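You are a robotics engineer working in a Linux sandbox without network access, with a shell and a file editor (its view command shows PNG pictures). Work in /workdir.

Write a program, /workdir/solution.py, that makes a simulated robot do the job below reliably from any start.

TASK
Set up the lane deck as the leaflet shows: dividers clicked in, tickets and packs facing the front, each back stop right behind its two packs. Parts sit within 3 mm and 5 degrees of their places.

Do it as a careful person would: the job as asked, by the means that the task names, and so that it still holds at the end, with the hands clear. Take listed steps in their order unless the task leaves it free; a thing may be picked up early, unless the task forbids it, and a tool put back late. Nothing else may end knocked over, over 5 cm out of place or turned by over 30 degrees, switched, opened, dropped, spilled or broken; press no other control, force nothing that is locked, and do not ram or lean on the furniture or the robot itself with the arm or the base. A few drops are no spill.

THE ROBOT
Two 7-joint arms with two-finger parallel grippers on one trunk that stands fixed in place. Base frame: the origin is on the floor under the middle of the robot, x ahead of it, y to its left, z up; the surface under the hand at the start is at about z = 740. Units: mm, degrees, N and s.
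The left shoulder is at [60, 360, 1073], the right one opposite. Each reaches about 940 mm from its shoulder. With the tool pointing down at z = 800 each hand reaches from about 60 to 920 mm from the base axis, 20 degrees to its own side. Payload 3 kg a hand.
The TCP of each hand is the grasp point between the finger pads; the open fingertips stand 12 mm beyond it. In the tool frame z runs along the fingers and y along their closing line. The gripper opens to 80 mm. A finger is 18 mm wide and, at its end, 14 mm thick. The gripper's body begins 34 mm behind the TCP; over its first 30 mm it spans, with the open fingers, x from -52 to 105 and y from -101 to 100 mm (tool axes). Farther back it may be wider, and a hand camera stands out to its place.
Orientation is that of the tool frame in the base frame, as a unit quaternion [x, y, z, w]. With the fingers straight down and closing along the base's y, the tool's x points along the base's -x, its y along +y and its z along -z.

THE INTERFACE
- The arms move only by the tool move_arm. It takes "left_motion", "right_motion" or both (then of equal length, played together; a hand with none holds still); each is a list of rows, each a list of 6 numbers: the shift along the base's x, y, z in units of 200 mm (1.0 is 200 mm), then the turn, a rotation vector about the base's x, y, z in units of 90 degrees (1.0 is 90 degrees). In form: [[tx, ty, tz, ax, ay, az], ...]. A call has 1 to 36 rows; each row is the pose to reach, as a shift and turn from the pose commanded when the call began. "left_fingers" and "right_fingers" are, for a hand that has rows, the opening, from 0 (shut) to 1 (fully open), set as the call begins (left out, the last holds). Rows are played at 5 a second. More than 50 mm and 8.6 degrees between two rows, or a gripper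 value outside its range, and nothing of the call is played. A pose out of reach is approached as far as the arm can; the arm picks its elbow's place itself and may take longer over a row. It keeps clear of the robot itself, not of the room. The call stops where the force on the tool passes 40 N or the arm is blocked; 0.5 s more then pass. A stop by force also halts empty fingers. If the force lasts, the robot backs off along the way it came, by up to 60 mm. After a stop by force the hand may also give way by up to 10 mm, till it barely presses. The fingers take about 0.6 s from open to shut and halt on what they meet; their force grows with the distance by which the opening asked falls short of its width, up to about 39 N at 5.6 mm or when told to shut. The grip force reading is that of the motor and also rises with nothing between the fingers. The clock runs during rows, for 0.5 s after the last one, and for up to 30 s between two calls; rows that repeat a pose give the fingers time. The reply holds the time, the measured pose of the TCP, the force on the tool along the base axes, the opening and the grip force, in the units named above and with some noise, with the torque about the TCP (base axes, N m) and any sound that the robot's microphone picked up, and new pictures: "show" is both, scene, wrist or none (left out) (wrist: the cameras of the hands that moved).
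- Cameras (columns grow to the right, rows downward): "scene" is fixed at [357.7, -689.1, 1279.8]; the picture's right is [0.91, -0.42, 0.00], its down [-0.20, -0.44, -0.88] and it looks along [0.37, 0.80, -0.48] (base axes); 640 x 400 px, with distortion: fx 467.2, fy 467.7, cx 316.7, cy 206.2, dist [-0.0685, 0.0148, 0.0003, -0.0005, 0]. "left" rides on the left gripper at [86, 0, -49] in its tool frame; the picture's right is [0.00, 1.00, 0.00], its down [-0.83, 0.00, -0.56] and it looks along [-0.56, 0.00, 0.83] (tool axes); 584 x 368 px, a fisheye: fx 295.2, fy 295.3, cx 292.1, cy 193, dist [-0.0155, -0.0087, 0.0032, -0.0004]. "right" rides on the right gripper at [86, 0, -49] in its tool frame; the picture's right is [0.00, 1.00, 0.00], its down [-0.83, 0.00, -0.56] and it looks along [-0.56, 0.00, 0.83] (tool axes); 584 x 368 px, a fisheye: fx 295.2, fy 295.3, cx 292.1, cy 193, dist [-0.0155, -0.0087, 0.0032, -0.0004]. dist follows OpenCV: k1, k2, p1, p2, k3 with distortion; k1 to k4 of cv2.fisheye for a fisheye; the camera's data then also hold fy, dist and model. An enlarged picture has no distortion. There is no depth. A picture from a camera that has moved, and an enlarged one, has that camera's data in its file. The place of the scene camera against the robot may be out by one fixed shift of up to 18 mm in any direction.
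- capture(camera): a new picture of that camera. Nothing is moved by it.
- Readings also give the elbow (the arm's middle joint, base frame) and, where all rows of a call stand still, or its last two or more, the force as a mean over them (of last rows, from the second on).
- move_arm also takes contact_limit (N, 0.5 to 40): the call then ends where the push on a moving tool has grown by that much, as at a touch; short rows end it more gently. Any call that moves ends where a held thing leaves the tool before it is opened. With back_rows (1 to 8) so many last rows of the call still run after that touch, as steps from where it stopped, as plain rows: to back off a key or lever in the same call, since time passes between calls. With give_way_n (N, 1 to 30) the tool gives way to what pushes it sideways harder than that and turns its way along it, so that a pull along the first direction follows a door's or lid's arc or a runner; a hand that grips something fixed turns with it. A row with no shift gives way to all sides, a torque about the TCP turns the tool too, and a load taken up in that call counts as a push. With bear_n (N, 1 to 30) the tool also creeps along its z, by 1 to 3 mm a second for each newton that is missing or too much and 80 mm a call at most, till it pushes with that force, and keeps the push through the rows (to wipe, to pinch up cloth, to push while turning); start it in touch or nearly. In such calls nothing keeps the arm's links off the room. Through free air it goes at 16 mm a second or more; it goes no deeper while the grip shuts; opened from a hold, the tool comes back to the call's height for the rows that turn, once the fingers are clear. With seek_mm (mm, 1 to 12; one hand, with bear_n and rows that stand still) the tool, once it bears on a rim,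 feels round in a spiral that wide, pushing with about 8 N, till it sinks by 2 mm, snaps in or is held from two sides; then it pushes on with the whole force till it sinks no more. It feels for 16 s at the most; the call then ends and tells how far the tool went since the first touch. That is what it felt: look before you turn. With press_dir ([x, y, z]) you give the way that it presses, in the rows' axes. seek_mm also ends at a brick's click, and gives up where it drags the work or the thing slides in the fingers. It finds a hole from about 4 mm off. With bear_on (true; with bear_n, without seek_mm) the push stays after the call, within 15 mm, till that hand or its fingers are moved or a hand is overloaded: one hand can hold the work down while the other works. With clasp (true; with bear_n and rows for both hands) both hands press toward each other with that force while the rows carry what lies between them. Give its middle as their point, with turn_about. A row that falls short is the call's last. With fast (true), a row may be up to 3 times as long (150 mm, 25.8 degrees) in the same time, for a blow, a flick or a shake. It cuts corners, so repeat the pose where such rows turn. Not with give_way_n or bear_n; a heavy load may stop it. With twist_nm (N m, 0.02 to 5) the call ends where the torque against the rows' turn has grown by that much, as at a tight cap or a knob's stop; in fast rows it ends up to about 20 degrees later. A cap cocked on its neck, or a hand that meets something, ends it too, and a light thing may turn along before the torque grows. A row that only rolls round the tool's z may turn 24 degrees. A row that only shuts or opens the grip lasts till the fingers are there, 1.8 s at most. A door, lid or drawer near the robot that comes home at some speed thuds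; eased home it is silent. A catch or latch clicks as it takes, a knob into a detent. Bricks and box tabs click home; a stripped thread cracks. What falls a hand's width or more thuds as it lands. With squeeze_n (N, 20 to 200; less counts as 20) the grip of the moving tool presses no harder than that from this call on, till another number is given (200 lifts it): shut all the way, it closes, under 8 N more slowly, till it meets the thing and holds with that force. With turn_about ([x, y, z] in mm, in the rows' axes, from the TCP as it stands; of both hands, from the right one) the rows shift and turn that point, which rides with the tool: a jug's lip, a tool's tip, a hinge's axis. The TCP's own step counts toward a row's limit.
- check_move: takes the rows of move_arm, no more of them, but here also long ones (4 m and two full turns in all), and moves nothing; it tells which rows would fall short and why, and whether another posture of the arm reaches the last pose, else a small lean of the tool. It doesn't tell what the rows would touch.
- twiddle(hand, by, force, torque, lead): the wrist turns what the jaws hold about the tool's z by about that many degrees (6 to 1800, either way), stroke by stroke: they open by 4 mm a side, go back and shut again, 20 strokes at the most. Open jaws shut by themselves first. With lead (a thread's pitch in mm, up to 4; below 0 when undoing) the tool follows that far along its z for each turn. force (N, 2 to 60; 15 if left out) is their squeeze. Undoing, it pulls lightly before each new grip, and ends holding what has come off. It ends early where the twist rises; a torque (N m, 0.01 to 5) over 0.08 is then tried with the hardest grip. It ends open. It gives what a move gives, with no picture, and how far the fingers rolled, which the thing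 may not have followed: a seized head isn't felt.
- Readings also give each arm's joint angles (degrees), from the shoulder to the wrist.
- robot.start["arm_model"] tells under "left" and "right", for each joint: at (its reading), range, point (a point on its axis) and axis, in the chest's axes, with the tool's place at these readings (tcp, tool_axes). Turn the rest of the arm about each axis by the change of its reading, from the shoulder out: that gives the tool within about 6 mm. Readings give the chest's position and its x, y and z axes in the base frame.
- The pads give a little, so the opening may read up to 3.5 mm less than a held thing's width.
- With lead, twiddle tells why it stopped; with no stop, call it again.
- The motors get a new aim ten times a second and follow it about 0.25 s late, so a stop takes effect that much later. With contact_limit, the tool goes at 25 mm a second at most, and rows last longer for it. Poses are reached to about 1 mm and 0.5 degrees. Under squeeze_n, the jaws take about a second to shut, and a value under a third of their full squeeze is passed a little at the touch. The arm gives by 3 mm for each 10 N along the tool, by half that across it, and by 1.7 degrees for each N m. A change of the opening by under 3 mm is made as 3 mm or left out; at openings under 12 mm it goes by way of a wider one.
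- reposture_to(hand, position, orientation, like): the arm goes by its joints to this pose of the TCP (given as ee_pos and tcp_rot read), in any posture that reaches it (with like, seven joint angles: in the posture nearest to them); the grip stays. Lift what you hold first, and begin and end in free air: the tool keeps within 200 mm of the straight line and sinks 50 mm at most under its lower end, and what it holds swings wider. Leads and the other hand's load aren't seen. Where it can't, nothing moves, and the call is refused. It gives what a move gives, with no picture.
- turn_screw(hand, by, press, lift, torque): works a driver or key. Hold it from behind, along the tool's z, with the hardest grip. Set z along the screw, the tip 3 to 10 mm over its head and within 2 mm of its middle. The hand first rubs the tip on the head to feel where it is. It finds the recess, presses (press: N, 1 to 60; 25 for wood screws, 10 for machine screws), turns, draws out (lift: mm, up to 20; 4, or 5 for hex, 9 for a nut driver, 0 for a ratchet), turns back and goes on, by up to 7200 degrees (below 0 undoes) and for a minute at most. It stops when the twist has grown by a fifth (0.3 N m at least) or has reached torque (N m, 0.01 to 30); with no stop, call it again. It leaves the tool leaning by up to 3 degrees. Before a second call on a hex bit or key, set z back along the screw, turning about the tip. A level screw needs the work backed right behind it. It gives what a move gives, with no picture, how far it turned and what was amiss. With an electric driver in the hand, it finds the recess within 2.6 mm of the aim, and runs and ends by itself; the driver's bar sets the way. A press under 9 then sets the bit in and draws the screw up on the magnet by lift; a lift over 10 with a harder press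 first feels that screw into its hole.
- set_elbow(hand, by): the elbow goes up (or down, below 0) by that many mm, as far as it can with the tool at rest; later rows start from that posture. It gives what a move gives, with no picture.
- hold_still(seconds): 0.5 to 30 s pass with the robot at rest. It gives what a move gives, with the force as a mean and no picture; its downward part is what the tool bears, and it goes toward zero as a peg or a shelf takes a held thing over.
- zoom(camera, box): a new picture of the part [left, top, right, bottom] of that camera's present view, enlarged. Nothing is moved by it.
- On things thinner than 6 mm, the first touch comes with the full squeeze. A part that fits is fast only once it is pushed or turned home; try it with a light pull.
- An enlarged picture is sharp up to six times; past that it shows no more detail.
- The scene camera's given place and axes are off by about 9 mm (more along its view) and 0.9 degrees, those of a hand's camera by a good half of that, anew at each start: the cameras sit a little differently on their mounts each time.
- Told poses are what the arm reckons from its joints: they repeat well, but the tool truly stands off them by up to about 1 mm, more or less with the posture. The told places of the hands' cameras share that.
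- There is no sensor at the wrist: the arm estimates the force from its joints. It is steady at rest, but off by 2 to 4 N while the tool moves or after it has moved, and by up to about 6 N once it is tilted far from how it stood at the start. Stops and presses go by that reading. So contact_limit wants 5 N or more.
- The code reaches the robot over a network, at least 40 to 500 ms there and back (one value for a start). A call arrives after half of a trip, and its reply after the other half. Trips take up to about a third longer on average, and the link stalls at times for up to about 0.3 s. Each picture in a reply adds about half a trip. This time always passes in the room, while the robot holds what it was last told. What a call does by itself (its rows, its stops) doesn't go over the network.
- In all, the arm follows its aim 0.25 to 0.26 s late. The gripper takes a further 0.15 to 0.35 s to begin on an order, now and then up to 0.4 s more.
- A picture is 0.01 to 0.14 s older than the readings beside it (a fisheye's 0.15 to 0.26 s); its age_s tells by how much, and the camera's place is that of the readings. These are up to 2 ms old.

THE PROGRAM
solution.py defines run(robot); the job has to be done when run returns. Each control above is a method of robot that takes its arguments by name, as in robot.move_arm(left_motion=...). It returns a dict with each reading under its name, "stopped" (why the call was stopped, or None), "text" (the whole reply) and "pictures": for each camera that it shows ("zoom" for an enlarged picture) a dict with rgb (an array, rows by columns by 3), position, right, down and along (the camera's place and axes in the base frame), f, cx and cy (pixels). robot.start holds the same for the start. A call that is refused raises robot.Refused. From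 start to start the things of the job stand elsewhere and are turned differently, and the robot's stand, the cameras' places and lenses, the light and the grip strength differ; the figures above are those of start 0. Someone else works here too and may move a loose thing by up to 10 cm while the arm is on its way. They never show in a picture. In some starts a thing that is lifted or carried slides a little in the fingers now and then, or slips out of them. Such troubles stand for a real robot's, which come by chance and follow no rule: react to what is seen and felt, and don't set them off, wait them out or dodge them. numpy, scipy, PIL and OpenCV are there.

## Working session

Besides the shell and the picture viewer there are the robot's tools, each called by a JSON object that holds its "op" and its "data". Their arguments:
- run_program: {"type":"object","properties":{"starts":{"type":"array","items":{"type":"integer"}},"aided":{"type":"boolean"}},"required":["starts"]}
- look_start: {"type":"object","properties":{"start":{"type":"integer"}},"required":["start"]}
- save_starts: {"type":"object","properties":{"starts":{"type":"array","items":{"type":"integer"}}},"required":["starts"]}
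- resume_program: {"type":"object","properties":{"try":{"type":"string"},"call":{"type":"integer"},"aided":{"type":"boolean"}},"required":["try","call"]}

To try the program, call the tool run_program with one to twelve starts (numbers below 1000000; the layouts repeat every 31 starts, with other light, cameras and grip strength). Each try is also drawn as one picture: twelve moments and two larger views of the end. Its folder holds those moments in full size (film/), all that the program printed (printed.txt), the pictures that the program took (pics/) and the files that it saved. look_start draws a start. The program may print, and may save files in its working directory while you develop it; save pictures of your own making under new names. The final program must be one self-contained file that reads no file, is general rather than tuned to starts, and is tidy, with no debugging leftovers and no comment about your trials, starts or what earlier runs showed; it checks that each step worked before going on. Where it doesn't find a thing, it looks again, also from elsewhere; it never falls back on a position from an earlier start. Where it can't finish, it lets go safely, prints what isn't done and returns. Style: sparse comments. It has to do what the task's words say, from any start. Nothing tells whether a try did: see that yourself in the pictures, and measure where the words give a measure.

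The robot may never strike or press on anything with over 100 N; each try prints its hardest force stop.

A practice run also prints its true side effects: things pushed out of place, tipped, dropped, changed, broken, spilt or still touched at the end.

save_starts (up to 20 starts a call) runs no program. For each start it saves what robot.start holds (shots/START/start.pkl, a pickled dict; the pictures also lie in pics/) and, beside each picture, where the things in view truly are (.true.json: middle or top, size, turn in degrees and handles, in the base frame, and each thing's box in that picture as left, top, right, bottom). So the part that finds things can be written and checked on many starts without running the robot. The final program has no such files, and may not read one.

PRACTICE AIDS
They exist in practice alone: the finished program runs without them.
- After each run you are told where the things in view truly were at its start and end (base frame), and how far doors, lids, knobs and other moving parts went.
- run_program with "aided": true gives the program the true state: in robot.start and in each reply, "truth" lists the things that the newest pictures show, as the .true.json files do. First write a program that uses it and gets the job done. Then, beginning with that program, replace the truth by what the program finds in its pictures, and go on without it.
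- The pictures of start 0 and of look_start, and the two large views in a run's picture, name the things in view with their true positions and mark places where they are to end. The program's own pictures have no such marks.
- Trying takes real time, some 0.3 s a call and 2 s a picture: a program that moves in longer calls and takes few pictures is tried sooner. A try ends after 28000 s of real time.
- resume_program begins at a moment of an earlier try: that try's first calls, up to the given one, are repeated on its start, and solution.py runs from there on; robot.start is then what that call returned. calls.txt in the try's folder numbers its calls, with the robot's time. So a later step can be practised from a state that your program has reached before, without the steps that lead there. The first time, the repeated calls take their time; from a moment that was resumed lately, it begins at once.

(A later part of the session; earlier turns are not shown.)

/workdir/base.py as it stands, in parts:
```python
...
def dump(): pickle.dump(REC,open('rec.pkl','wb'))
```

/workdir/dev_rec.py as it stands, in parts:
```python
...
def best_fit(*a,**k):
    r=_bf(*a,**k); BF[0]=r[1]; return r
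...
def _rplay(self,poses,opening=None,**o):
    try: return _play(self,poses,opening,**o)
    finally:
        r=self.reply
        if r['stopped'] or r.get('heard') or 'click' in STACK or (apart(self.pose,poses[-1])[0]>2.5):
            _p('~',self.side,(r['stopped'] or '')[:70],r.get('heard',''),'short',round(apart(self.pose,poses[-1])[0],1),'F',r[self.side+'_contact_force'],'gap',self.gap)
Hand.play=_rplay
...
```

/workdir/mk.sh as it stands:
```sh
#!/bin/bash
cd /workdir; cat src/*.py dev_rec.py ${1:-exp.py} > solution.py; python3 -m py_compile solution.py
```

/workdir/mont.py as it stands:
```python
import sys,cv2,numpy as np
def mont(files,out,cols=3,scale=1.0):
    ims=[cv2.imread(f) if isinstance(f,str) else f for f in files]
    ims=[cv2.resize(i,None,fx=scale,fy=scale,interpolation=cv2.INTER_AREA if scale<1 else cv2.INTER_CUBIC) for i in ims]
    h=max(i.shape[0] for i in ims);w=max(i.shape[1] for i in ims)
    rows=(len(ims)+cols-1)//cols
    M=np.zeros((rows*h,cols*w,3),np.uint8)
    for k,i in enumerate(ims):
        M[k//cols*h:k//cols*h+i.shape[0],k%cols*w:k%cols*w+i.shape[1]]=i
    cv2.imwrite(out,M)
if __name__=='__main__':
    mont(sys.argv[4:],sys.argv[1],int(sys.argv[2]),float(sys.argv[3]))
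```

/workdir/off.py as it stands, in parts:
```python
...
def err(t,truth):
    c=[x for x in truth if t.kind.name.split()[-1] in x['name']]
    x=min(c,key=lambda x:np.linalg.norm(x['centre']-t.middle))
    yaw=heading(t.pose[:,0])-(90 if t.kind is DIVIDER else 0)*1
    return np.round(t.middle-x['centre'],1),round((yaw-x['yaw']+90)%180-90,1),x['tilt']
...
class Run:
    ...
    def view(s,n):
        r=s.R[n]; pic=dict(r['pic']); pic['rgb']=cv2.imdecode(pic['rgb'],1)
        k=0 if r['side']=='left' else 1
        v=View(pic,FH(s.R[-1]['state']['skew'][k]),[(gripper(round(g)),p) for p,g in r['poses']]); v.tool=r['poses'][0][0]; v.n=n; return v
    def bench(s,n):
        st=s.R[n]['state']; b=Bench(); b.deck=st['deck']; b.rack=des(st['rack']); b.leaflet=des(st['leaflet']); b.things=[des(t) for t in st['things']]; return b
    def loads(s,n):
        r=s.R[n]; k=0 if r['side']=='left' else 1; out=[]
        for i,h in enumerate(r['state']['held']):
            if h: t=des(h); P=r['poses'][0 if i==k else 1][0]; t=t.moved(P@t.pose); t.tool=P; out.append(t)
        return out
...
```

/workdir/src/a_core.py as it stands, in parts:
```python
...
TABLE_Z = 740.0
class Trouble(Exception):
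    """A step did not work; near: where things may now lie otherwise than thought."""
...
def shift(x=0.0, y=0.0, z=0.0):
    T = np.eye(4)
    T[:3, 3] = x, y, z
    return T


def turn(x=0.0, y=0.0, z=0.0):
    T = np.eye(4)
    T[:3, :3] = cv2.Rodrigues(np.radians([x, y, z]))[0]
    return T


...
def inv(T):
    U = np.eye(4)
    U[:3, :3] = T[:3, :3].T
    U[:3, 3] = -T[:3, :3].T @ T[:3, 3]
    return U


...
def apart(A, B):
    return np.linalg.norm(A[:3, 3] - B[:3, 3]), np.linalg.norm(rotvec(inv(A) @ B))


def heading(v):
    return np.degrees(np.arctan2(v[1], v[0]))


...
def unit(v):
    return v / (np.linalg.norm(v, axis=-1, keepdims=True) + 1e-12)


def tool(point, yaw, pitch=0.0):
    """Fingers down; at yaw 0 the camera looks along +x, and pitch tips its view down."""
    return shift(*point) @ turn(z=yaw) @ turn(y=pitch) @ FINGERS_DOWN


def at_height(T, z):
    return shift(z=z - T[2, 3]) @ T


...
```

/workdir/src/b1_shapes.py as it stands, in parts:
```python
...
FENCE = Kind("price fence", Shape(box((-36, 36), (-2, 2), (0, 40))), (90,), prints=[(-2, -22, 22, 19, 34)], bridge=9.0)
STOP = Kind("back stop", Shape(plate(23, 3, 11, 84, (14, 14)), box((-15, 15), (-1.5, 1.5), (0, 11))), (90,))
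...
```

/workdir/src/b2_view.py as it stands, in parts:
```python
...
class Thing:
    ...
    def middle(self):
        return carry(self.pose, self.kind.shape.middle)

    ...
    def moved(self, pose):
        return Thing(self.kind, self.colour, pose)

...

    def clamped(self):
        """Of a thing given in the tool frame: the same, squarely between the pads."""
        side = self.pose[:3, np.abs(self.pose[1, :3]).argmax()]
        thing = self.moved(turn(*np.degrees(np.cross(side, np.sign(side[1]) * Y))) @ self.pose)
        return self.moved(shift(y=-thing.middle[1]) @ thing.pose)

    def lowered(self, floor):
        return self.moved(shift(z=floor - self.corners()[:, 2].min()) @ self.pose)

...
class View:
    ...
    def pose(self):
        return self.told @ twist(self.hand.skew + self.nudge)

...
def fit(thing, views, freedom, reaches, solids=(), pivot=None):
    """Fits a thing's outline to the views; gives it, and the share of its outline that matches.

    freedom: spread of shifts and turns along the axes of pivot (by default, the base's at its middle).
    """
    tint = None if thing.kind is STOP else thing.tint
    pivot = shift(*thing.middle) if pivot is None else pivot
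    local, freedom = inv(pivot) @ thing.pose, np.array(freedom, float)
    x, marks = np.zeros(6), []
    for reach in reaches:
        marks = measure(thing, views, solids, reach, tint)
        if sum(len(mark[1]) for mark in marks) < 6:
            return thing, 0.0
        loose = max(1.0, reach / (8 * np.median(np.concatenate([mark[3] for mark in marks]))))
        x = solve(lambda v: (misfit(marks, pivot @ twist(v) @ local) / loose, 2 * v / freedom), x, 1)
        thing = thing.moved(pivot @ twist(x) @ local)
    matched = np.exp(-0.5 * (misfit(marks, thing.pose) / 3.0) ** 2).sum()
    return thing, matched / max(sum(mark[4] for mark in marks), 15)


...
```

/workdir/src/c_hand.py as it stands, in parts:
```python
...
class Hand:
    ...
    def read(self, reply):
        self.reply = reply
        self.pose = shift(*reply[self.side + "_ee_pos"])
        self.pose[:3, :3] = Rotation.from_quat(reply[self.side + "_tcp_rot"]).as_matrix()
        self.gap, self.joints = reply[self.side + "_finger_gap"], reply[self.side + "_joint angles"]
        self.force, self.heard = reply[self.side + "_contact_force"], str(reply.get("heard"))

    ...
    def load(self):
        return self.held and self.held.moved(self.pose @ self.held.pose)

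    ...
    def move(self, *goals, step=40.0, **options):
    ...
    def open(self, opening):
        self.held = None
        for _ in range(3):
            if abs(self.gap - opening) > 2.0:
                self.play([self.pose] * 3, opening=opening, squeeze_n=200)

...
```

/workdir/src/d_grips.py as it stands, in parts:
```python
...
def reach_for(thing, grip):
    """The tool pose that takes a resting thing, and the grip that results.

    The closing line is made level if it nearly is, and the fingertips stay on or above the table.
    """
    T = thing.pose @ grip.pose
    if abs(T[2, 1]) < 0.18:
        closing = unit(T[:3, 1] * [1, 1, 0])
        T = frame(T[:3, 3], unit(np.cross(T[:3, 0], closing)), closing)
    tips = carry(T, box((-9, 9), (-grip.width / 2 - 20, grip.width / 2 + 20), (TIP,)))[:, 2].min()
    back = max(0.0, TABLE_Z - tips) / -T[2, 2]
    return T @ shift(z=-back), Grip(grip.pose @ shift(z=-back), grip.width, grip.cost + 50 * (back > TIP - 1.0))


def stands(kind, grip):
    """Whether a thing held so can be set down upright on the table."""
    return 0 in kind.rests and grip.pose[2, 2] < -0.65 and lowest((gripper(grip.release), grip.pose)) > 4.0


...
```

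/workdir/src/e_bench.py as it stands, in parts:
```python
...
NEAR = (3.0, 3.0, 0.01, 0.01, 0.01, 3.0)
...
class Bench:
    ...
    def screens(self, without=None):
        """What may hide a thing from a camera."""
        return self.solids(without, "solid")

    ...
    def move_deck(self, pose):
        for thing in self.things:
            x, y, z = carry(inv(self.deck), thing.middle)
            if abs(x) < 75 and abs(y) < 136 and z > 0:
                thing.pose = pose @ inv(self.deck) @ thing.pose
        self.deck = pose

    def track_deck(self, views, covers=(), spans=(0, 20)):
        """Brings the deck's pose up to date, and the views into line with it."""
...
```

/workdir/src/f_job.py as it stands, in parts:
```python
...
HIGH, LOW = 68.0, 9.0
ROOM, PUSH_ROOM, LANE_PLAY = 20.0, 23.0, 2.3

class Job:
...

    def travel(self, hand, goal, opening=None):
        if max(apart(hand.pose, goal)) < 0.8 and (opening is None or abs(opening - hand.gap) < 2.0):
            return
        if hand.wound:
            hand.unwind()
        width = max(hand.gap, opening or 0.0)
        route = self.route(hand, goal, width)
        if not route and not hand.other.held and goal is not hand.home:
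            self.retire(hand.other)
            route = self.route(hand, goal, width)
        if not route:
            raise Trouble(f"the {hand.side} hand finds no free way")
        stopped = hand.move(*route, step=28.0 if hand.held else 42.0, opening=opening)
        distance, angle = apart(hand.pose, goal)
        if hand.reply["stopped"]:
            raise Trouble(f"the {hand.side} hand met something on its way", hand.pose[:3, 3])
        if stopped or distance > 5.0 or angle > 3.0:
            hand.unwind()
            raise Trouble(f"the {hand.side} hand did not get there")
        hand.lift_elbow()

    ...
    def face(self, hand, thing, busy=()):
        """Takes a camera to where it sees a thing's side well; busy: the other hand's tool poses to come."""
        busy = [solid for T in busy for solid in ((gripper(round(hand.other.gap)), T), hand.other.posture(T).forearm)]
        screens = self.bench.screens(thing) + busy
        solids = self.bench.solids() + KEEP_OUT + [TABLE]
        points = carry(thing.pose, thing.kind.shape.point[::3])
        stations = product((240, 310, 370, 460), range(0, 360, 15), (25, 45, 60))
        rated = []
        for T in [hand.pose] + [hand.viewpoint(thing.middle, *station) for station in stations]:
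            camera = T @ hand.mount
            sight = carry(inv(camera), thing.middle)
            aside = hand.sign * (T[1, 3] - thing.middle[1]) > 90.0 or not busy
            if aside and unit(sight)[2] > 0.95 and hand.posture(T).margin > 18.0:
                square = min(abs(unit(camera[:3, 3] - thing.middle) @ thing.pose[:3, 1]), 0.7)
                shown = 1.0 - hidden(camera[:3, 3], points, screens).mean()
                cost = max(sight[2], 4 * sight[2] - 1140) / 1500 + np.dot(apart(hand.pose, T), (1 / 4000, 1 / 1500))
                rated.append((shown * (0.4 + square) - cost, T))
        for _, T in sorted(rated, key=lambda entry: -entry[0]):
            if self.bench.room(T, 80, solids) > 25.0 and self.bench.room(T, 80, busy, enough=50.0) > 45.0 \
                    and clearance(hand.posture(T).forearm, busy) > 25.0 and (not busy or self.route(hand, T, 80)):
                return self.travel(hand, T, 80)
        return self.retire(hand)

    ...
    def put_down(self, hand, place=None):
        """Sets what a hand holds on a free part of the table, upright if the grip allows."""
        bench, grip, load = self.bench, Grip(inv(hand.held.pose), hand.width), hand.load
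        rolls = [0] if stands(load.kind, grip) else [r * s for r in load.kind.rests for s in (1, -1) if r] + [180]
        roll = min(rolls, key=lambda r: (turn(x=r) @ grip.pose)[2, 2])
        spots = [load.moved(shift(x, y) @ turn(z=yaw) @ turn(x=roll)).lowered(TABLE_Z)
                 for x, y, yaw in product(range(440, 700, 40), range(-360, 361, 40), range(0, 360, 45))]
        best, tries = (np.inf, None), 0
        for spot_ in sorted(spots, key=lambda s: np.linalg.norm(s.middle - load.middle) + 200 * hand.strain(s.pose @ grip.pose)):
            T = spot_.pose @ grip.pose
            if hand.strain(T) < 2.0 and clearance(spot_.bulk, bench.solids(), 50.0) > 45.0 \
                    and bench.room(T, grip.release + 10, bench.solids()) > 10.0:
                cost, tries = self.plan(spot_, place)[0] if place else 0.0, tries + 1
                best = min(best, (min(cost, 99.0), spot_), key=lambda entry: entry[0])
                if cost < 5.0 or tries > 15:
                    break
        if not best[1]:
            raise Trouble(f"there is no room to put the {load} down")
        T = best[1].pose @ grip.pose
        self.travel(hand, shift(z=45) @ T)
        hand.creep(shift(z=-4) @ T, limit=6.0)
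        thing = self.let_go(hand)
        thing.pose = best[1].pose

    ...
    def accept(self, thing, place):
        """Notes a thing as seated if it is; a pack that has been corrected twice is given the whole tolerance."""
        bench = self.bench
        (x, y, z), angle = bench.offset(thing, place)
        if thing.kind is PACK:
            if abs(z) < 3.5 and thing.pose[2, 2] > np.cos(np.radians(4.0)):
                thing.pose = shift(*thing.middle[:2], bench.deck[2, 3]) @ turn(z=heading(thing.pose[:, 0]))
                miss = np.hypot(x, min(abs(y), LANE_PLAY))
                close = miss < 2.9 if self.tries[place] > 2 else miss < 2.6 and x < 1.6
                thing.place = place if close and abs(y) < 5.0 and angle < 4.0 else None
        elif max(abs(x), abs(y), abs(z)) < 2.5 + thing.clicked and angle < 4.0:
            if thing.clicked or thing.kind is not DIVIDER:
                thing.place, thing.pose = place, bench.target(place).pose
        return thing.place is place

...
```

View /workdir/v/a.png

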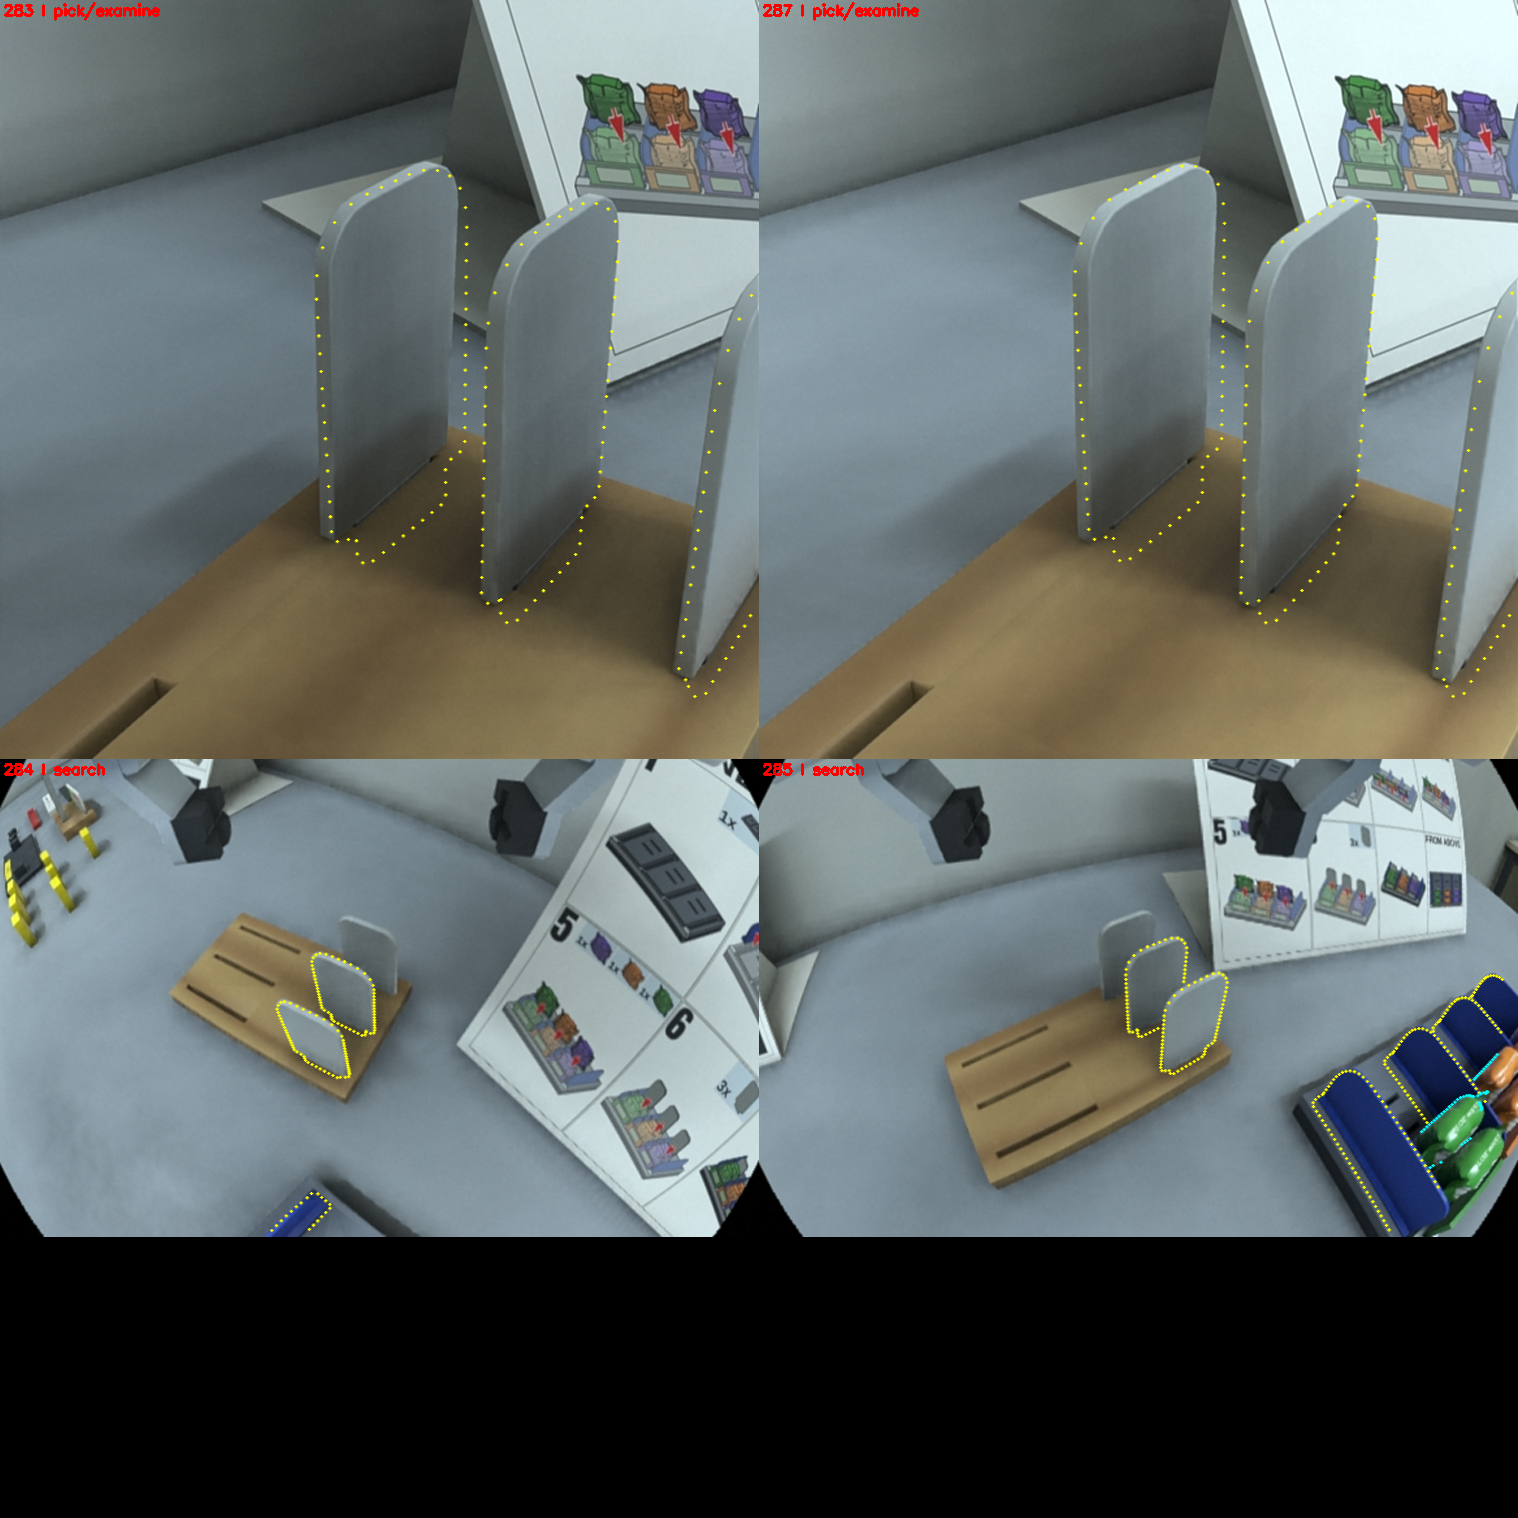

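```bash
cd /workdir && python - <<'EOF'
def sub(f,a,b):
    s=open(f).read(); assert s.count(a)==1,(f,a,s.count(a)); open(f,'w').write(s.replace(a,b))
f='src/b2_view.py'
sub(f,'''    def clamped(self):''','''    def stood(self):
        """The same, set straight on its foot if it leans only a little."""
        if self.pose[2, 2] < 0.99:
            return self
        return self.moved(shift(*self.pose[:3, 3]) @ turn(z=heading(self.pose[:, 0])))

    def clamped(self):''')
sub(f,'''    freedom: spread of shifts and turns along the axes of pivot (by default, the base's at its middle).
    """
    tint = None if thing.kind is STOP else thing.tint
    pivot = shift(*thing.middle) if pivot is None else pivot
    local, freedom = inv(pivot) @ thing.pose, np.array(freedom, float)
''','''    freedom: spread of shifts and turns along the axes of pivot (by default, the base's at its middle).
    A plate that stands in a slot may always lean.
    """
    tint = None if thing.kind is STOP else thing.tint
    if pivot is None and thing.kind in (FENCE, STOP) and thing.upright:
        pivot, freedom = thing.stood().pose @ shift(z=5.0), np.maximum(freedom, (0, 0, 0, 3.0, 0, 0))
    pivot = shift(*thing.middle) if pivot is None else pivot
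    local, freedom = inv(pivot) @ thing.pose, np.array(freedom, float)
''')
sub('src/d_grips.py','    T = thing.pose @ grip.pose\n    if abs','    T = thing.stood().pose @ grip.pose\n    if abs')
f='src/f_job.py'
sub(f,'''                thing.pose = shift(*thing.middle[:2], bench.deck[2, 3]) @ turn(z=heading(thing.pose[:, 0]))
''','''                thing.pose = at_height(thing.stood().pose, bench.deck[2, 3])
''')
sub(f,'def travel(self, hand, goal, opening=None):','def travel(self, hand, goal, opening=None, slack=5.0):')
sub(f,'''        stopped = hand.move(*route, step=28.0 if hand.held else 42.0, opening=opening)
        distance, angle = apart(hand.pose, goal)
        if hand.reply["stopped"]:
            raise Trouble(f"the {hand.side} hand met something on its way", hand.pose[:3, 3])
        if stopped or distance > 5.0 or angle > 3.0:
''','''        hand.move(*route, step=28.0 if hand.held else 42.0, opening=opening)
        if hand.reply["stopped"]:
            raise Trouble(f"the {hand.side} hand met something on its way", hand.pose[:3, 3])
        if max(apart(hand.pose, goal)) > slack:
''')
sub(f,'return self.travel(hand, T, 80)','return self.travel(hand, T, 80, VIEW_SLACK)')
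sub(f,'''                self.travel(hand, T, 80)
                views''','''                self.travel(hand, T, 80, VIEW_SLACK)
                views''')
sub(f,'ROOM, PUSH_ROOM, LANE_PLAY = 20.0, 23.0, 2.3','ROOM, VIEW_SLACK, PUSH_ROOM, LANE_PLAY = 20.0, 70.0, 23.0, 2.3')
sub(f,'''        rolls = [0] if stands(load.kind, grip) else [r * s for r in load.kind.rests for s in (1, -1) if r] + [180]
        roll = min(rolls, key=lambda r: (turn(x=r) @ grip.pose)[2, 2])
        spots = [load.moved(shift(x, y) @ turn(z=yaw) @ turn(x=roll)).lowered(TABLE_Z)
''','''        turns = [turn(x=sign * roll) for roll in (0, 180, *load.kind.rests) for sign in (1, -1)] + [turn(y=90), turn(y=-90)]
        rest = turns[0] if stands(load.kind, grip) else min(turns, key=lambda T: (T @ grip.pose)[2, 2])
        spots = [load.moved(shift(x, y) @ turn(z=yaw) @ rest).lowered(TABLE_Z)
''')
sub('dev_rec.py',"'gap',self.gap)","'gap',self.gap,*[v[:110] for k,v in r.items() if 'out of reach' in k])")
EOF
cat > t24.py <<'EOF'
from off import *
for name in ['022_start68','022_start37','022_start63','022_start85']:
    R=Run(name)
    for n,r in enumerate(R.R):
        if r['tag'].split('/')[-1] in('examine','grasp'):
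            b=R.bench(n); v=R.view(n)
            cam=v.pose
            c=[t for t in b.things if not t.place]
            t=min(c,key=lambda t:np.linalg.norm(t.middle-v.tool[:3,3])) if 'grasp' in r['tag'] else max(c,key=lambda t:unit(t.middle-cam[:3,3])@cam[:3,2])
            if t.kind not in (FENCE,STOP): continue
            seen,s=best_fit(fit,[t],[v],NEAR,(6,4,2),b.screens(t))
            print(name,n,r['tag'],t,round(s,2),err(seen,r['truth']),round(np.degrees(np.arccos(seen.pose[2,2])),1))
EOF
python t24.py
```

```text
022_start68 48 slide_rack/examine violet price fence 0.88 (array([-0.1,  0.8, -0. ]), np.float64(-0.0), 0) 0.0
022_start68 49 slide_rack/grasp violet price fence 0.98 (array([-1.4,  0.7, -0. ]), np.float64(-0.2), 0) 0.5
022_start68 50 pick/examine violet price fence 1.0 (array([ 0.5,  0.4, -0.3]), np.float64(-0.0), 0) 0.3
022_start68 51 pick/grasp violet price fence 0.99 (array([-0.6, -0.1, -0.3]), np.float64(-0.1), 0) 0.4
022_start68 58 pick/examine orange price fence 0.92 (array([ 0.2,  1. , -0. ]), np.float64(-0.1), 0) 0.3
022_start68 59 pick/grasp orange price fence 0.9 (array([-0.3,  0.7, -0. ]), np.float64(0.3), 0) 1.3
022_start68 188 pick/examine green price fence 0.98 (array([-0.5,  0.8, -0. ]), np.float64(-0.1), 0) 2.1
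022_start68 189 pick/grasp green price fence 0.99 (array([-1.8,  1.3, -0. ]), np.float64(0.2), 0) 0.4
022_start68 259 pick/examine back stop 0.68 (array([-1. , -0.6, -0. ]), np.float64(-0.8), 3) 2.8
022_start68 263 pick/examine back stop 0.7 (array([-1. ,  0.1, -0. ]), np.float64(-0.6), 3) 2.3
022_start68 267 pick/examine back stop 0.7 (array([-1.2,  0.1, -0. ]), np.float64(-0.6), 3) 2.3
022_start68 271 pick/examine back stop 0.72 (array([-0.8,  0.2, -0. ]), np.float64(-0.7), 3) 2.5
022_start68 275 pick/examine back stop 0.71 (array([-0.9, -0. , -0. ]), np.float64(-0.7), 3) 2.3
022_start68 279 pick/examine back stop 0.7 (array([-0.7, -0.3, -0. ]), np.float64(-0.9), 3) 2.4
022_start68 283 pick/examine back stop 0.66 (array([ 0.3, -0.9, -0. ]), np.float64(-1.0), 3) 2.3
022_start68 287 pick/examine back stop 0.7 (array([-1.2,  0.4, -0. ]), np.float64(-0.8), 3) 2.6
022_start68 291 pick/examine back stop 0.73 (array([-1.4,  0.5, -0. ]), np.float64(-0.5), 3) 2.3
022_start37 48 slide_rack/examine violet price fence 0.95 (array([ 0.2,  0.9, -0. ]), np.float64(-0.1), 0) 1.6
022_start37 49 slide_rack/grasp violet price fence 0.93 (array([-0.8,  1.9, -0. ]), np.float64(-0.4), 0) 0.6
022_start37 50 pick/examine violet price fence 0.92 (array([-0.3,  0.3,  0.3]), np.float64(0.4), 0) 3.0
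022_start37 51 pick/grasp violet price fence 1.0 (array([-0.7,  1.4,  0.3]), np.float64(-0.1), 0) 0.5
022_start37 60 pick/examine violet price fence 0.92 (array([-0.8,  0.9,  1.2]), np.float64(-0.4), 0) 4.3
022_start37 61 pick/grasp violet price fence 0.69 (array([ 0.5, -1.3,  1.3]), np.float64(-1.6), 0) 1.7
022_start37 70 pick/examine orange price fence 0.9 (array([-0.2,  0.1, -0. ]), np.float64(0.1), 4) 3.9
022_start37 71 pick/grasp orange price fence 0.92 (array([-0.8,  1. , -0. ]), np.float64(-0.8), 4) 2.6
022_start37 78 pick/examine green price fence 0.93 (array([ 0.1,  0.2, -0. ]), np.float64(-0.4), 0) 3.0
022_start37 79 pick/grasp green price fence 0.81 (array([-0.1,  1.6, -0. ]), np.float64(-0.2), 0) 0.4
022_start37 141 pick/examine back stop 0.65 (array([ 0.1, -1.5, -0. ]), np.float64(-0.2), 0) 0.4
022_start37 142 pick/grasp back stop 0.79 (array([ 0.6, -0.2, -0. ]), np.float64(-4.0), 0) 0.6
022_start63 48 pick/examine violet price fence 0.91 (array([ 0.9,  0.1, -0. ]), np.float64(-0.3), 0) 0.8
022_start63 49 pick/grasp violet price fence 0.9 (array([-0.4,  0.5, -0. ]), np.float64(-0.3), 0) 0.2
022_start63 58 pick/examine orange price fence 0.91 (array([ 0.7,  0.1, -0. ]), np.float64(-0.4), 0) 0.9
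022_start63 59 pick/grasp orange price fence 0.77 (array([0.7, 0.4, 0. ]), np.float64(-0.5), 0) 0.0
022_start63 78 pick/examine green price fence 0.92 (array([ 0.4,  0.5, -0. ]), np.float64(0.3), 0) 1.0
022_start63 79 pick/grasp green price fence 0.93 (array([ 0.4,  0.8, -0. ]), np.float64(0.6), 0) 0.9
022_start85 48 slide_rack/examine violet price fence 0.92 (array([ 0.7,  0.3, -0. ]), np.float64(-0.2), 0) 1.1
022_start85 49 slide_rack/grasp violet price fence 0.93 (array([-0.4,  1.5, -0. ]), np.float64(-0.1), 0) 0.3
022_start85 50 pick/examine violet price fence 0.99 (array([ 1.2,  0.9, -0.2]), np.float64(-0.2), 0) 0.8
022_start85 51 pick/grasp violet price fence 1.0 (array([ 0.5,  1.8, -0.2]), np.float64(-0.2), 0) 0.2
```

```bash
cd /workdir && sed -n '/^pick <orange price fence/,/^pick <green price/p' runs/022_start68/printed.txt | cut -c1-170 | awk 'NR<34 || NR>175'; echo ------; sed -n '/^pick <violet price fence/,/^pick <orange price/p' runs/022_start37/printed.txt | cut -c1-170
```

```text
pick <orange price fence [812.9 325.6 766. ] h-78 u1.00> <orange price fence [-68.   0.  10.] h-90 u1.00> t=354
      confirm orange price fence views[58] True [ 0.4 -0.9 -0.   0.  -0.  -0.1] 0.95 ERR [ 0.1  1.  -0. ] y-0.1 tilt0
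  grasp left <orange price fence [812.1 325.  766. ] h-78 u1.00> grip(w4 at[ 0.  0. 31.] in[ 0.  0. -1.]) t=359
      confirm orange price fence views[59] True [ 0.1 -0.8 -0.   0.   0.   0.2] 0.79 ERR [-0.6  0.8 -0. ] y0.1 tilt0
insert left <orange price fence [-68.   0.  10.] h-90 u1.00> t=375
    elbow left [13.3, 28.1, 22.6] [13.3, 28.0, 22.6]
      deck [ 0.1 -0.7 -0.1] 0.99 [0.3, 0.2]
      inspect views[60, 61] [-2.9  0.5 -0.3  1.3  1.4  1.3] 0.7 ERR [0.6 3.2 0.2] y1.6 tilt0
      deck [0.3 0.3 0.1] 0.96 [0.1, 0.1]
      inspect views[62, 63] [-1.4  0.5 -0.2  0.5  1.4  0.7] 0.81 ERR [ 0.9  4.  -0.7] y1.9 tilt2
      deck [-0.2  0.   0. ] 0.88 [0.2, 0.1]
      inspect views[64, 65] [ 2.3 -1.   0.7 -0.4 -1.2 -1.1] 0.82 ERR [0.7 1.5 0.4] y0.8 tilt3
      deck [ 0.2 -0.2 -0. ] 0.98 [0.3, 0.2]
      inspect views[66, 67] [-1.7  0.9 -0.6  0.4  0.7  0.6] 0.83 ERR [ 0.9  3.5 -0.3] y1.9 tilt2
  ~ left stopped in row 5 (left hand): the force on the tool changed by as much  short 14.1 F [-0.7, 0.5, 0.0] gap 3.9
      deck [-0.1  0.3  0. ] 0.89 [0.2, 0.1]
      inspect views[68, 69] [ 0.8 -0.2  0.3 -0.  -0.4 -0.4] 0.8 ERR [ 0.9  2.7 -0.1] y1.6 tilt3
  ~ left stopped in row 6 (left hand): the force on the tool changed by as much  short 13.5 F [-1.4, -0.3, 1.4] gap 3.9
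      deck [ 0.1 -0.1 -0. ] 0.91 [0.3, 0.2]
      inspect views[70, 71] [-1.2  0.3 -0.1  0.1  0.6  0.6] 0.77 ERR [ 0.7  3.8 -0.5] y1.6 tilt2
      deck [-0.2  0.   0. ] 0.93 [0.3, 0.1]
      inspect views[72, 73] [ 2.7 -1.   0.8 -0.6 -0.9 -1.1] 0.78 ERR [0.2 1.1 0.2] y0.5 tilt3
      deck [ 0.3 -0.2 -0. ] 0.95 [0.3, 0.1]
      inspect views[74, 75] [-1.8  0.8 -0.7  0.6  0.4  0.7] 0.68 ERR [0.8 2.6 0.2] y1.7 tilt2
  ~ left stopped in row 6 (left hand): the force on the tool changed by as much  short 13.6 F [-0.6, -0.6, 2.0] gap 3.9
      deck [-0.3  0.2  0. ] 0.93 [0.2, 0.1]
      inspect views[76, 77] [-0.5 -0.3 -0.5 -0.   0.3  0.4] 0.8 ERR [ 0.9  3.5 -0.2] y1.6 tilt3
  ~ left stopped in row 6 (left hand): the force on the tool changed by as much  short 13.2 F [-0.5, 0.9, 1.5] gap 3.9
      deck [ 0.2 -0.2 -0. ] 0.92 [0.2, 0.1]
      inspect views[78, 79] [ 0.3 -0.   1.3 -0.1  0.5 -0.4] 0.76 ERR [0.  2.7 0.6] y1.7 tilt2
  ~ left stopped in row 6 (left hand): the force on the tool changed by as much  short 13.9 F [-1.2, 0.8, 1.5] gap 3.9
      deck [ 0.  -0.1 -0. ] 0.94 [0.2, 0.1]
      inspect views[80, 81] [-0.5  0.3 -0.8  0.1 -0.1  0.2] 0.7 ERR [0.3 3.5 0.1] y1.4 tilt3
    deck [-0.  -0.1 -0.1] 0.97 [0.1, 0.1]
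    confirm orange price fence views[186, 187] True [-1.1 -0.8 -3.6 -1.   0.2  0.2] 0.85 ERR [-0.6  1.8 -0.9] y0.2 tilt1
  CHECK orange price fence 0.0 0.0 0.0 0.0 seated
pick <green price fence [773.8 317.3 766. ] h-78 u1.00> <green price fence [-68.  80.  10.] h-90 u1.00> t=680
------
pick <violet price fence [735.4 310.2 766.3] h-78 u1.00> <violet price fence [-68. -80.  10.] h-90 u1.00> t=303
      confirm violet price fence views[50] True [ 0.8 -0.7  0.  -0.   0.   0.8] 0.85 ERR [-1.1  0.2  0.3] y0.5 tilt0
  grasp left <violet price fence [734.9 309.2 766.3] h-77 u1.00> grip(w4 at[-2.3  0.  31.3] in[-0.3  0.  -1. ]) t=307
      confirm violet price fence views[51] True [-1.   0.9 -0.   0.  -0.  -0.6] 1.0 ERR [-0.5  1.4  0.3] y-0.1 tilt0
insert left <violet price fence [-68. -80.  10.] h-90 u1.00> t=323
      deck [-1.5  1.7  0.1] 0.87 [0.3, 0.4]
      inspect views[52, 53] [ 2.2 -0.1  0.7  0.8 -0.3 -0. ] 0.93 ERR [-0.6 -0.6  0.7] y0.2 tilt1
      deck [ 1.  -0.5  0. ] 0.97 [0.1, 0.1]
      inspect views[54, 55] [-0.9  0.9 -1.   0.6  0.1  0.3] 0.83 ERR [-0.4  1.5 -0.7] y0.4 tilt1
      deck [ 0.2  0.4 -0. ] 0.9 [0.1, 0.2]
      inspect views[56, 57] [-0.1  0.   0.4 -0.6 -0.1 -0. ] 0.86 ERR [-0.2  1.3  0.2] y0.4 tilt1
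    deck [-1.  -0.  -0.1] 0.85 [0.5, 0.6]
    confirm violet price fence views[58, 59] True [ 2.4  0.3  1.7  1.1 -0.4 -0.2] 0.77 ERR [-0.6 -0.8  1.3] y-0.5 tilt0
  CHECK violet price fence 0.4 -3.0 2.5 1.4 NOT SEATED
pick <violet price fence [554.4 -71.8 779.3] h-90 u1.00> <violet price fence [-68. -80.  10.] h-90 u1.00> t=355
      elbow right [1.0, 5.4, 33.3] [0.9, 5.3, 33.3]
      confirm violet price fence views[60] True [-1.6 -1.3  0.   0.   0.   0.1] 0.88 ERR [-1.9  0.9  1.3] y-0.4 tilt0
  grasp right <violet price fence [553.1 -70.1 779.3] h-90 u1.00> grip(w4 at[ 0.  0. 31.] in[ 0.  0. -1.]) t=364
      confirm violet price fence views[61] True [ 2.2  2.3 -0.1 -0.  -0.  -1.2] 0.72 ERR [ 0.4 -1.3  1.3] y-1.6 tilt0
insert right <violet price fence [-68. -80.  10.] h-90 u1.00> t=382
      deck [ 1.2 -1.3 -0. ] 1.0 [0.1, 0.2]
      inspect views[62, 63] [-2.6  0.8 -2.   0.5  0.7  0. ] 0.91 ERR [ 0.5  0.2 -0.6] y0.2 tilt1
      deck [0.3 0.4 0. ] 1.0 [0.1, 0.1]
      inspect views[64, 65] [ 1.2  0.3  0.5  0.3 -1.8 -0.4] 0.84 ERR [ 1.  -0.5  0.2] y-0.2 tilt1
      deck [-0. -0.  0.] 1.0 [0.1, 0.1]
      inspect views[66, 67] [-0.5 -0.5 -0.4 -0.4  0.8 -0. ] 0.74 ERR [-0.1 -0.4  0.1] y-0.2 tilt2
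    deck [-0.1 -0.2 -0.1] 1.0 [0.1, 0.1]
    confirm violet price fence views[68, 69] True [ 0.3 -0.3  0.3 -0.2 -1.  -0.4] 0.8 ERR [0.  0.3 0.1] y-0.7 tilt1
  CHECK violet price fence 0.0 0.0 0.0 0.0 seated
pick <orange price fence [813.  325.4 766. ] h-78 u1.00> <orange price fence [-68.   0.  10.] h-90 u1.00> t=408
```

```bash
cd /workdir && cat > t25.py <<'EOF'
from off import *
import collections
D=[]
for name in ['022_start68','022_start37','022_start63','022_start85','019_start47','019_start37','018_start32','015_start32']:
    R=Run(name); cnt=collections.Counter()
    for n,r in enumerate(R.R[:-1]):
        if r['tag'].endswith('insert/gauge') and r['pic'].get('model')=='fisheye' and R.R[n+1]['tag']==r['tag']:
            L=R.loads(n)[0]; b=R.bench(n); key=(str(L),len(b.things),sum(bool(t.place) for t in b.things))
            cnt[key]+=1
            if cnt[key]>5: continue
            V=[R.view(n),R.view(n+1)]
            try: b.track_deck(V,[L.solid])
            except Trouble: continue
            D.append((name,n,b.deck,[v.nudge for v in V]))
pickle.dump(D,open('t25.pkl','wb')); print(len(D))
EOF
python t25.py; cat > t26.py <<'EOF'
from off import *
import collections
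D=pickle.load(open('t25.pkl','rb')); RR={}
def cases():
    for name,n,deck,nud in D:
        if name not in RR: RR.clear(); RR[name]=Run(name)
        R=RR[name]; b=R.bench(n); b.move_deck(deck); L=R.loads(n)[0]; V=[R.view(n),R.view(n+1)]
        for v,x in zip(V,nud): v.nudge=x
        yield name,n,b,L,V,R.R[n]['truth']+R.R[n+1]['truth']
if __name__=='__main__':
  S=collections.defaultdict(list)
  for name,n,b,L,V,tr in cases():
    hc=L.moved(inv(L.tool)@L.pose).clamped(); row=[]
    sq=np.degrees(np.arccos(abs(unit(V[1].pose[:3,3]-L.middle)@L.pose[:3,1])))
    for k,fr in enumerate([(6,.8,6,1,8,1),(6,.5,6,.5,8,.3),(6,.3,6,.3,8,.2),(6,.1,6,.1,8,.1)]):
        t,s=fit(L.moved(L.tool@hc.pose),V,fr,(9,6,3,1.5),b.screens(),L.tool)
        e=err(t,tr); S[L.kind.name,k,name].append(np.r_[e[0],e[1],s,sq])
  for key in sorted(S): a=np.array(S[key]); print(key,len(a),a.mean(0).round(1),a.std(0).round(1)[:4])
EOF
python t26.py
```

```text
164
('back stop', 0, '022_start37') 5 [-0.7  1.5 -1.4 -1.3  0.8 64.3] [0.4 0.7 0.4 0.8]
('back stop', 1, '022_start37') 5 [-0.3  1.1 -0.6 -0.2  0.8 64.3] [0.3 0.5 0.5 0.3]
('back stop', 2, '022_start37') 5 [-0.3  1.  -0.6 -0.1  0.8 64.3] [0.3 0.5 0.5 0.3]
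('back stop', 3, '022_start37') 5 [-0.4  1.2 -0.8 -0.   0.8 64.3] [0.2 0.6 0.6 0.3]
('divider', 0, '015_start32') 8 [-0.  -0.6  0.1  0.1  0.9 23.9] [0.3 0.2 0.5 0.2]
('divider', 0, '018_start32') 9 [-0.2 -0.6 -0.  -0.2  0.9 24.9] [0.3 0.4 0.3 0.3]
('divider', 0, '019_start37') 8 [-0.5  0.   0.   0.2  0.8 27.7] [0.4 0.3 0.3 0.2]
('divider', 0, '019_start47') 8 [ 0.5 -0.1  0.  -0.1  0.9 27. ] [0.2 0.2 0.4 0.3]
('divider', 0, '022_start37') 8 [-0.7  0.1 -0.4  0.2  0.8 27.7] [0.3 0.3 0.3 0.1]
('divider', 0, '022_start63') 8 [ 0.1  0.4 -0.2 -0.1  0.8 26.9] [0.2 0.3 0.4 0.2]
('divider', 0, '022_start68') 8 [-0.3  0.3  0.7  0.1  0.9 29. ] [0.2 0.3 0.3 0.3]
('divider', 0, '022_start85') 8 [ 0.3  0.6 -0.3  0.   0.9 26.8] [0.3 0.3 0.4 0.2]
('divider', 1, '015_start32') 8 [ 0.  -0.6  0.2  0.2  0.9 23.9] [0.3 0.2 0.6 0.2]
('divider', 1, '018_start32') 9 [-0.2 -0.5 -0.1 -0.1  0.9 24.9] [0.3 0.4 0.3 0.3]
('divider', 1, '019_start37') 8 [-0.5 -0.   0.   0.2  0.8 27.7] [0.4 0.3 0.3 0.2]
('divider', 1, '019_start47') 8 [ 0.5 -0.1 -0.  -0.1  0.9 27. ] [0.2 0.3 0.4 0.3]
('divider', 1, '022_start37') 8 [-0.7  0.  -0.4  0.2  0.8 27.7] [0.3 0.3 0.3 0.1]
('divider', 1, '022_start63') 8 [ 0.1  0.3 -0.2 -0.1  0.8 26.9] [0.2 0.3 0.4 0.2]
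('divider', 1, '022_start68') 8 [-0.3  0.3  0.7  0.1  0.9 29. ] [0.2 0.3 0.3 0.3]
('divider', 1, '022_start85') 8 [ 0.3  0.6 -0.3  0.   0.9 26.8] [0.3 0.3 0.4 0.2]
('divider', 2, '015_start32') 8 [ 0.  -0.6  0.2  0.2  0.9 23.9] [0.3 0.2 0.8 0.1]
('divider', 2, '018_start32') 9 [-0.2 -0.5 -0.1 -0.   0.9 24.9] [0.3 0.4 0.3 0.3]
('divider', 2, '019_start37') 8 [-0.5 -0.1  0.   0.1  0.8 27.7] [0.4 0.3 0.3 0.2]
('divider', 2, '019_start47') 8 [ 0.5 -0.1 -0.  -0.1  0.9 27. ] [0.2 0.3 0.4 0.3]
('divider', 2, '022_start37') 8 [-0.7 -0.  -0.4  0.2  0.8 27.7] [0.3 0.3 0.3 0.1]
('divider', 2, '022_start63') 8 [ 0.1  0.2 -0.2 -0.2  0.8 26.9] [0.3 0.4 0.4 0.2]
('divider', 2, '022_start68') 8 [-0.3  0.3  0.7  0.1  0.9 29. ] [0.2 0.3 0.3 0.3]
('divider', 2, '022_start85') 8 [ 0.3  0.6 -0.3  0.   0.9 26.8] [0.3 0.3 0.4 0.2]
('divider', 3, '015_start32') 8 [ 0.  -0.3  0.4  0.3  0.8 23.9] [0.3 0.2 1.7 0.2]
('divider', 3, '018_start32') 9 [-0.2 -0.2 -0.2  0.1  0.9 24.9] [0.3 0.4 0.3 0.3]
('divider', 3, '019_start37') 8 [-0.5 -0.3  0.2  0.   0.8 27.7] [0.4 0.3 0.2 0.3]
('divider', 3, '019_start47') 8 [ 0.5 -0.1  0.  -0.   0.9 27. ] [0.2 0.3 0.4 0.3]
('divider', 3, '022_start37') 8 [-0.7 -0.3 -0.2  0.   0.8 27.7] [0.3 0.3 0.3 0.1]
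('divider', 3, '022_start63') 8 [ 0.1 -0.3  0.2 -0.3  0.7 26.9] [0.3 0.3 0.4 0.2]
('divider', 3, '022_start68') 8 [-0.3  0.4  0.6  0.2  0.9 29. ] [0.2 0.3 0.3 0.3]
('divider', 3, '022_start85') 8 [ 0.3  0.5 -0.3  0.   0.9 26.8] [0.3 0.3 0.4 0.3]
('pack', 0, '015_start32') 6 [ 0.5 -1.  -0.1 -0.2  0.8 49. ] [0.3 0.6 0.1 0.3]
('pack', 0, '019_start37') 3 [-0.1  0.4  0.1 -0.8  0.8 62.9] [0.1 0.6 0.3 0.2]
('pack', 0, '019_start47') 1 [ 0.3 -0.4  0.5  0.1  0.9 48.1] [0. 0. 0. 0.]
('pack', 0, '022_start37') 6 [ 0.2  0.7 -0.6 -0.4  0.8 57. ] [0.4 0.8 0.5 0.3]
('pack', 0, '022_start63') 5 [-0.   0.  -0.  -0.9  0.8 56.9] [0.2 0.5 0.5 0.7]
('pack', 0, '022_start68') 6 [-0.3  0.4  0.1 -0.3  0.8 56. ] [0.3 0.4 0.7 0.3]
('pack', 1, '015_start32') 6 [ 0.4 -0.8 -0.  -0.   0.8 49. ] [0.3 0.7 0.2 0.2]
('pack', 1, '019_start37') 3 [-0.1  0.6  0.1 -0.7  0.8 62.9] [0.1 0.6 0.4 0.1]
('pack', 1, '019_start47') 1 [ 0.2 -0.6  0.4  0.3  0.8 48.1] [0. 0. 0. 0.]
('pack', 1, '022_start37') 6 [ 0.   0.9 -0.6 -0.1  0.8 57. ] [0.4 0.7 0.5 0.2]
('pack', 1, '022_start63') 5 [-0.1  0.4  0.1 -0.4  0.8 56.9] [0.2 0.7 0.6 0.3]
('pack', 1, '022_start68') 6 [-0.3  0.5  0.1 -0.2  0.8 56. ] [0.3 0.4 0.6 0.3]
('pack', 2, '015_start32') 6 [ 0.4 -0.8 -0.1  0.   0.8 49. ] [0.2 0.6 0.2 0.2]
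('pack', 2, '019_start37') 3 [-0.2  0.6  0.2 -0.6  0.8 62.9] [0.2 0.5 0.3 0.1]
('pack', 2, '019_start47') 1 [ 0.  -0.8  0.3  0.3  0.8 48.1] [0. 0. 0. 0.]
('pack', 2, '022_start37') 6 [-0.1  1.  -0.5 -0.1  0.8 57. ] [0.5 0.7 0.5 0.2]
('pack', 2, '022_start63') 5 [-0.1  0.6  0.2 -0.3  0.8 56.9] [0.2 0.7 0.6 0.3]
('pack', 2, '022_start68') 6 [-0.2  0.4  0.1 -0.2  0.8 56. ] [0.3 0.4 0.6 0.3]
('pack', 3, '015_start32') 6 [ 0.4 -0.8 -0.1  0.   0.8 49. ] [0.2 0.6 0.3 0.2]
('pack', 3, '019_start37') 3 [-0.4  0.9  0.4 -0.6  0.8 62.9] [0.2 0.5 0.4 0.1]
('pack', 3, '019_start47') 1 [-0.2 -1.   0.1  0.3  0.8 48.1] [0. 0. 0. 0.]
('pack', 3, '022_start37') 6 [-0.3  1.3 -0.4  0.   0.8 57. ] [0.6 0.5 0.5 0.2]
('pack', 3, '022_start63') 5 [-0.2  0.7  0.2 -0.2  0.8 56.9] [0.3 0.7 0.5 0.2]
('pack', 3, '022_start68') 6 [ 0.   0.3 -0.2 -0.1  0.8 56. ] [0.4 0.4 0.5 0.3]
('price fence', 0, '015_start32') 7 [-0.1 -0.3  0.6 -0.3  0.8 50.8] [0.4 0.2 0.5 0.3]
('price fence', 0, '018_start32') 8 [ 0.  -0.2  0.4  0.   0.8 63.7] [0.4 0.5 0.2 0.4]
('price fence', 0, '019_start37') 8 [-0.4  1.2 -0.   0.3  0.9 57.7] [0.3 0.4 0.5 0.3]
('price fence', 0, '019_start47') 10 [ 0.8  0.4  0.5 -0.2  0.8 73.9] [0.3 0.5 0.7 0.2]
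('price fence', 0, '022_start37') 11 [-0.1  0.6 -0.1  0.3  0.9 65.4] [0.5 0.7 0.6 0.3]
('price fence', 0, '022_start63') 13 [ 0.5  1.1  0.   0.1  0.7 65.5] [0.4 0.6 0.3 0.3]
('price fence', 0, '022_start68') 10 [ 0.2  2.2  0.2  0.8  0.8 65.9] [0.5 1.1 0.7 0.7]
('price fence', 1, '015_start32') 7 [-0.1 -0.2  0.7 -0.2  0.8 50.8] [0.3 0.2 0.6 0.3]
('price fence', 1, '018_start32') 8 [ 0.1 -0.3  0.5  0.   0.7 63.7] [0.3 0.3 0.2 0.3]
('price fence', 1, '019_start37') 8 [-0.6  1.   0.2  0.1  0.8 57.7] [0.3 0.4 0.5 0.3]
('price fence', 1, '019_start47') 10 [ 0.9  0.8  0.4 -0.1  0.7 73.9] [0.3 0.6 0.7 0.2]
('price fence', 1, '022_start37') 11 [-0.2  0.5  0.1  0.2  0.9 65.4] [0.5 0.6 0.6 0.2]
('price fence', 1, '022_start63') 13 [ 0.3  0.5  0.3 -0.3  0.7 65.5] [0.3 0.4 0.4 0.3]
('price fence', 1, '022_start68') 10 [ 0.   1.1  0.6  0.2  0.8 65.9] [0.4 0.6 0.5 0.3]
('price fence', 2, '015_start32') 7 [-0.1 -0.3  0.7 -0.2  0.8 50.8] [0.3 0.2 0.6 0.3]
('price fence', 2, '018_start32') 8 [ 0.  -0.4  0.5 -0.   0.7 63.7] [0.3 0.3 0.2 0.3]
('price fence', 2, '019_start37') 8 [-0.6  0.9  0.1  0.1  0.8 57.7] [0.3 0.3 0.6 0.3]
('price fence', 2, '019_start47') 10 [ 0.8  0.5  0.4 -0.1  0.7 73.9] [0.3 0.4 0.6 0.2]
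('price fence', 2, '022_start37') 11 [-0.3  0.4  0.2  0.2  0.9 65.4] [0.5 0.5 0.5 0.2]
('price fence', 2, '022_start63') 13 [ 0.2  0.4  0.4 -0.3  0.7 65.5] [0.3 0.4 0.4 0.3]
('price fence', 2, '022_start68') 10 [ 0.   1.   0.6  0.2  0.8 65.9] [0.3 0.6 0.5 0.3]
('price fence', 3, '015_start32') 7 [-0.2 -0.3  0.7 -0.1  0.8 50.8] [0.3 0.2 0.6 0.3]
('price fence', 3, '018_start32') 8 [-0.1 -0.6  0.6  0.   0.7 63.7] [0.4 0.3 0.3 0.3]
('price fence', 3, '019_start37') 8 [-0.6  1.   0.1  0.1  0.8 57.7] [0.3 0.3 0.6 0.3]
('price fence', 3, '019_start47') 10 [ 0.4 -0.7  0.1 -0.1  0.6 73.9] [0.3 0.4 1.  0.2]
('price fence', 3, '022_start37') 11 [-0.3  0.5  0.2  0.2  0.8 65.4] [0.4 0.5 0.5 0.2]
('price fence', 3, '022_start63') 13 [ 0.1  0.3  0.5 -0.3  0.7 65.5] [0.2 0.3 0.4 0.3]
('price fence', 3, '022_start68') 10 [ 0.3  1.4 -0.2  0.1  0.6 65.9] [0.3 0.9 0.7 0.3]
```

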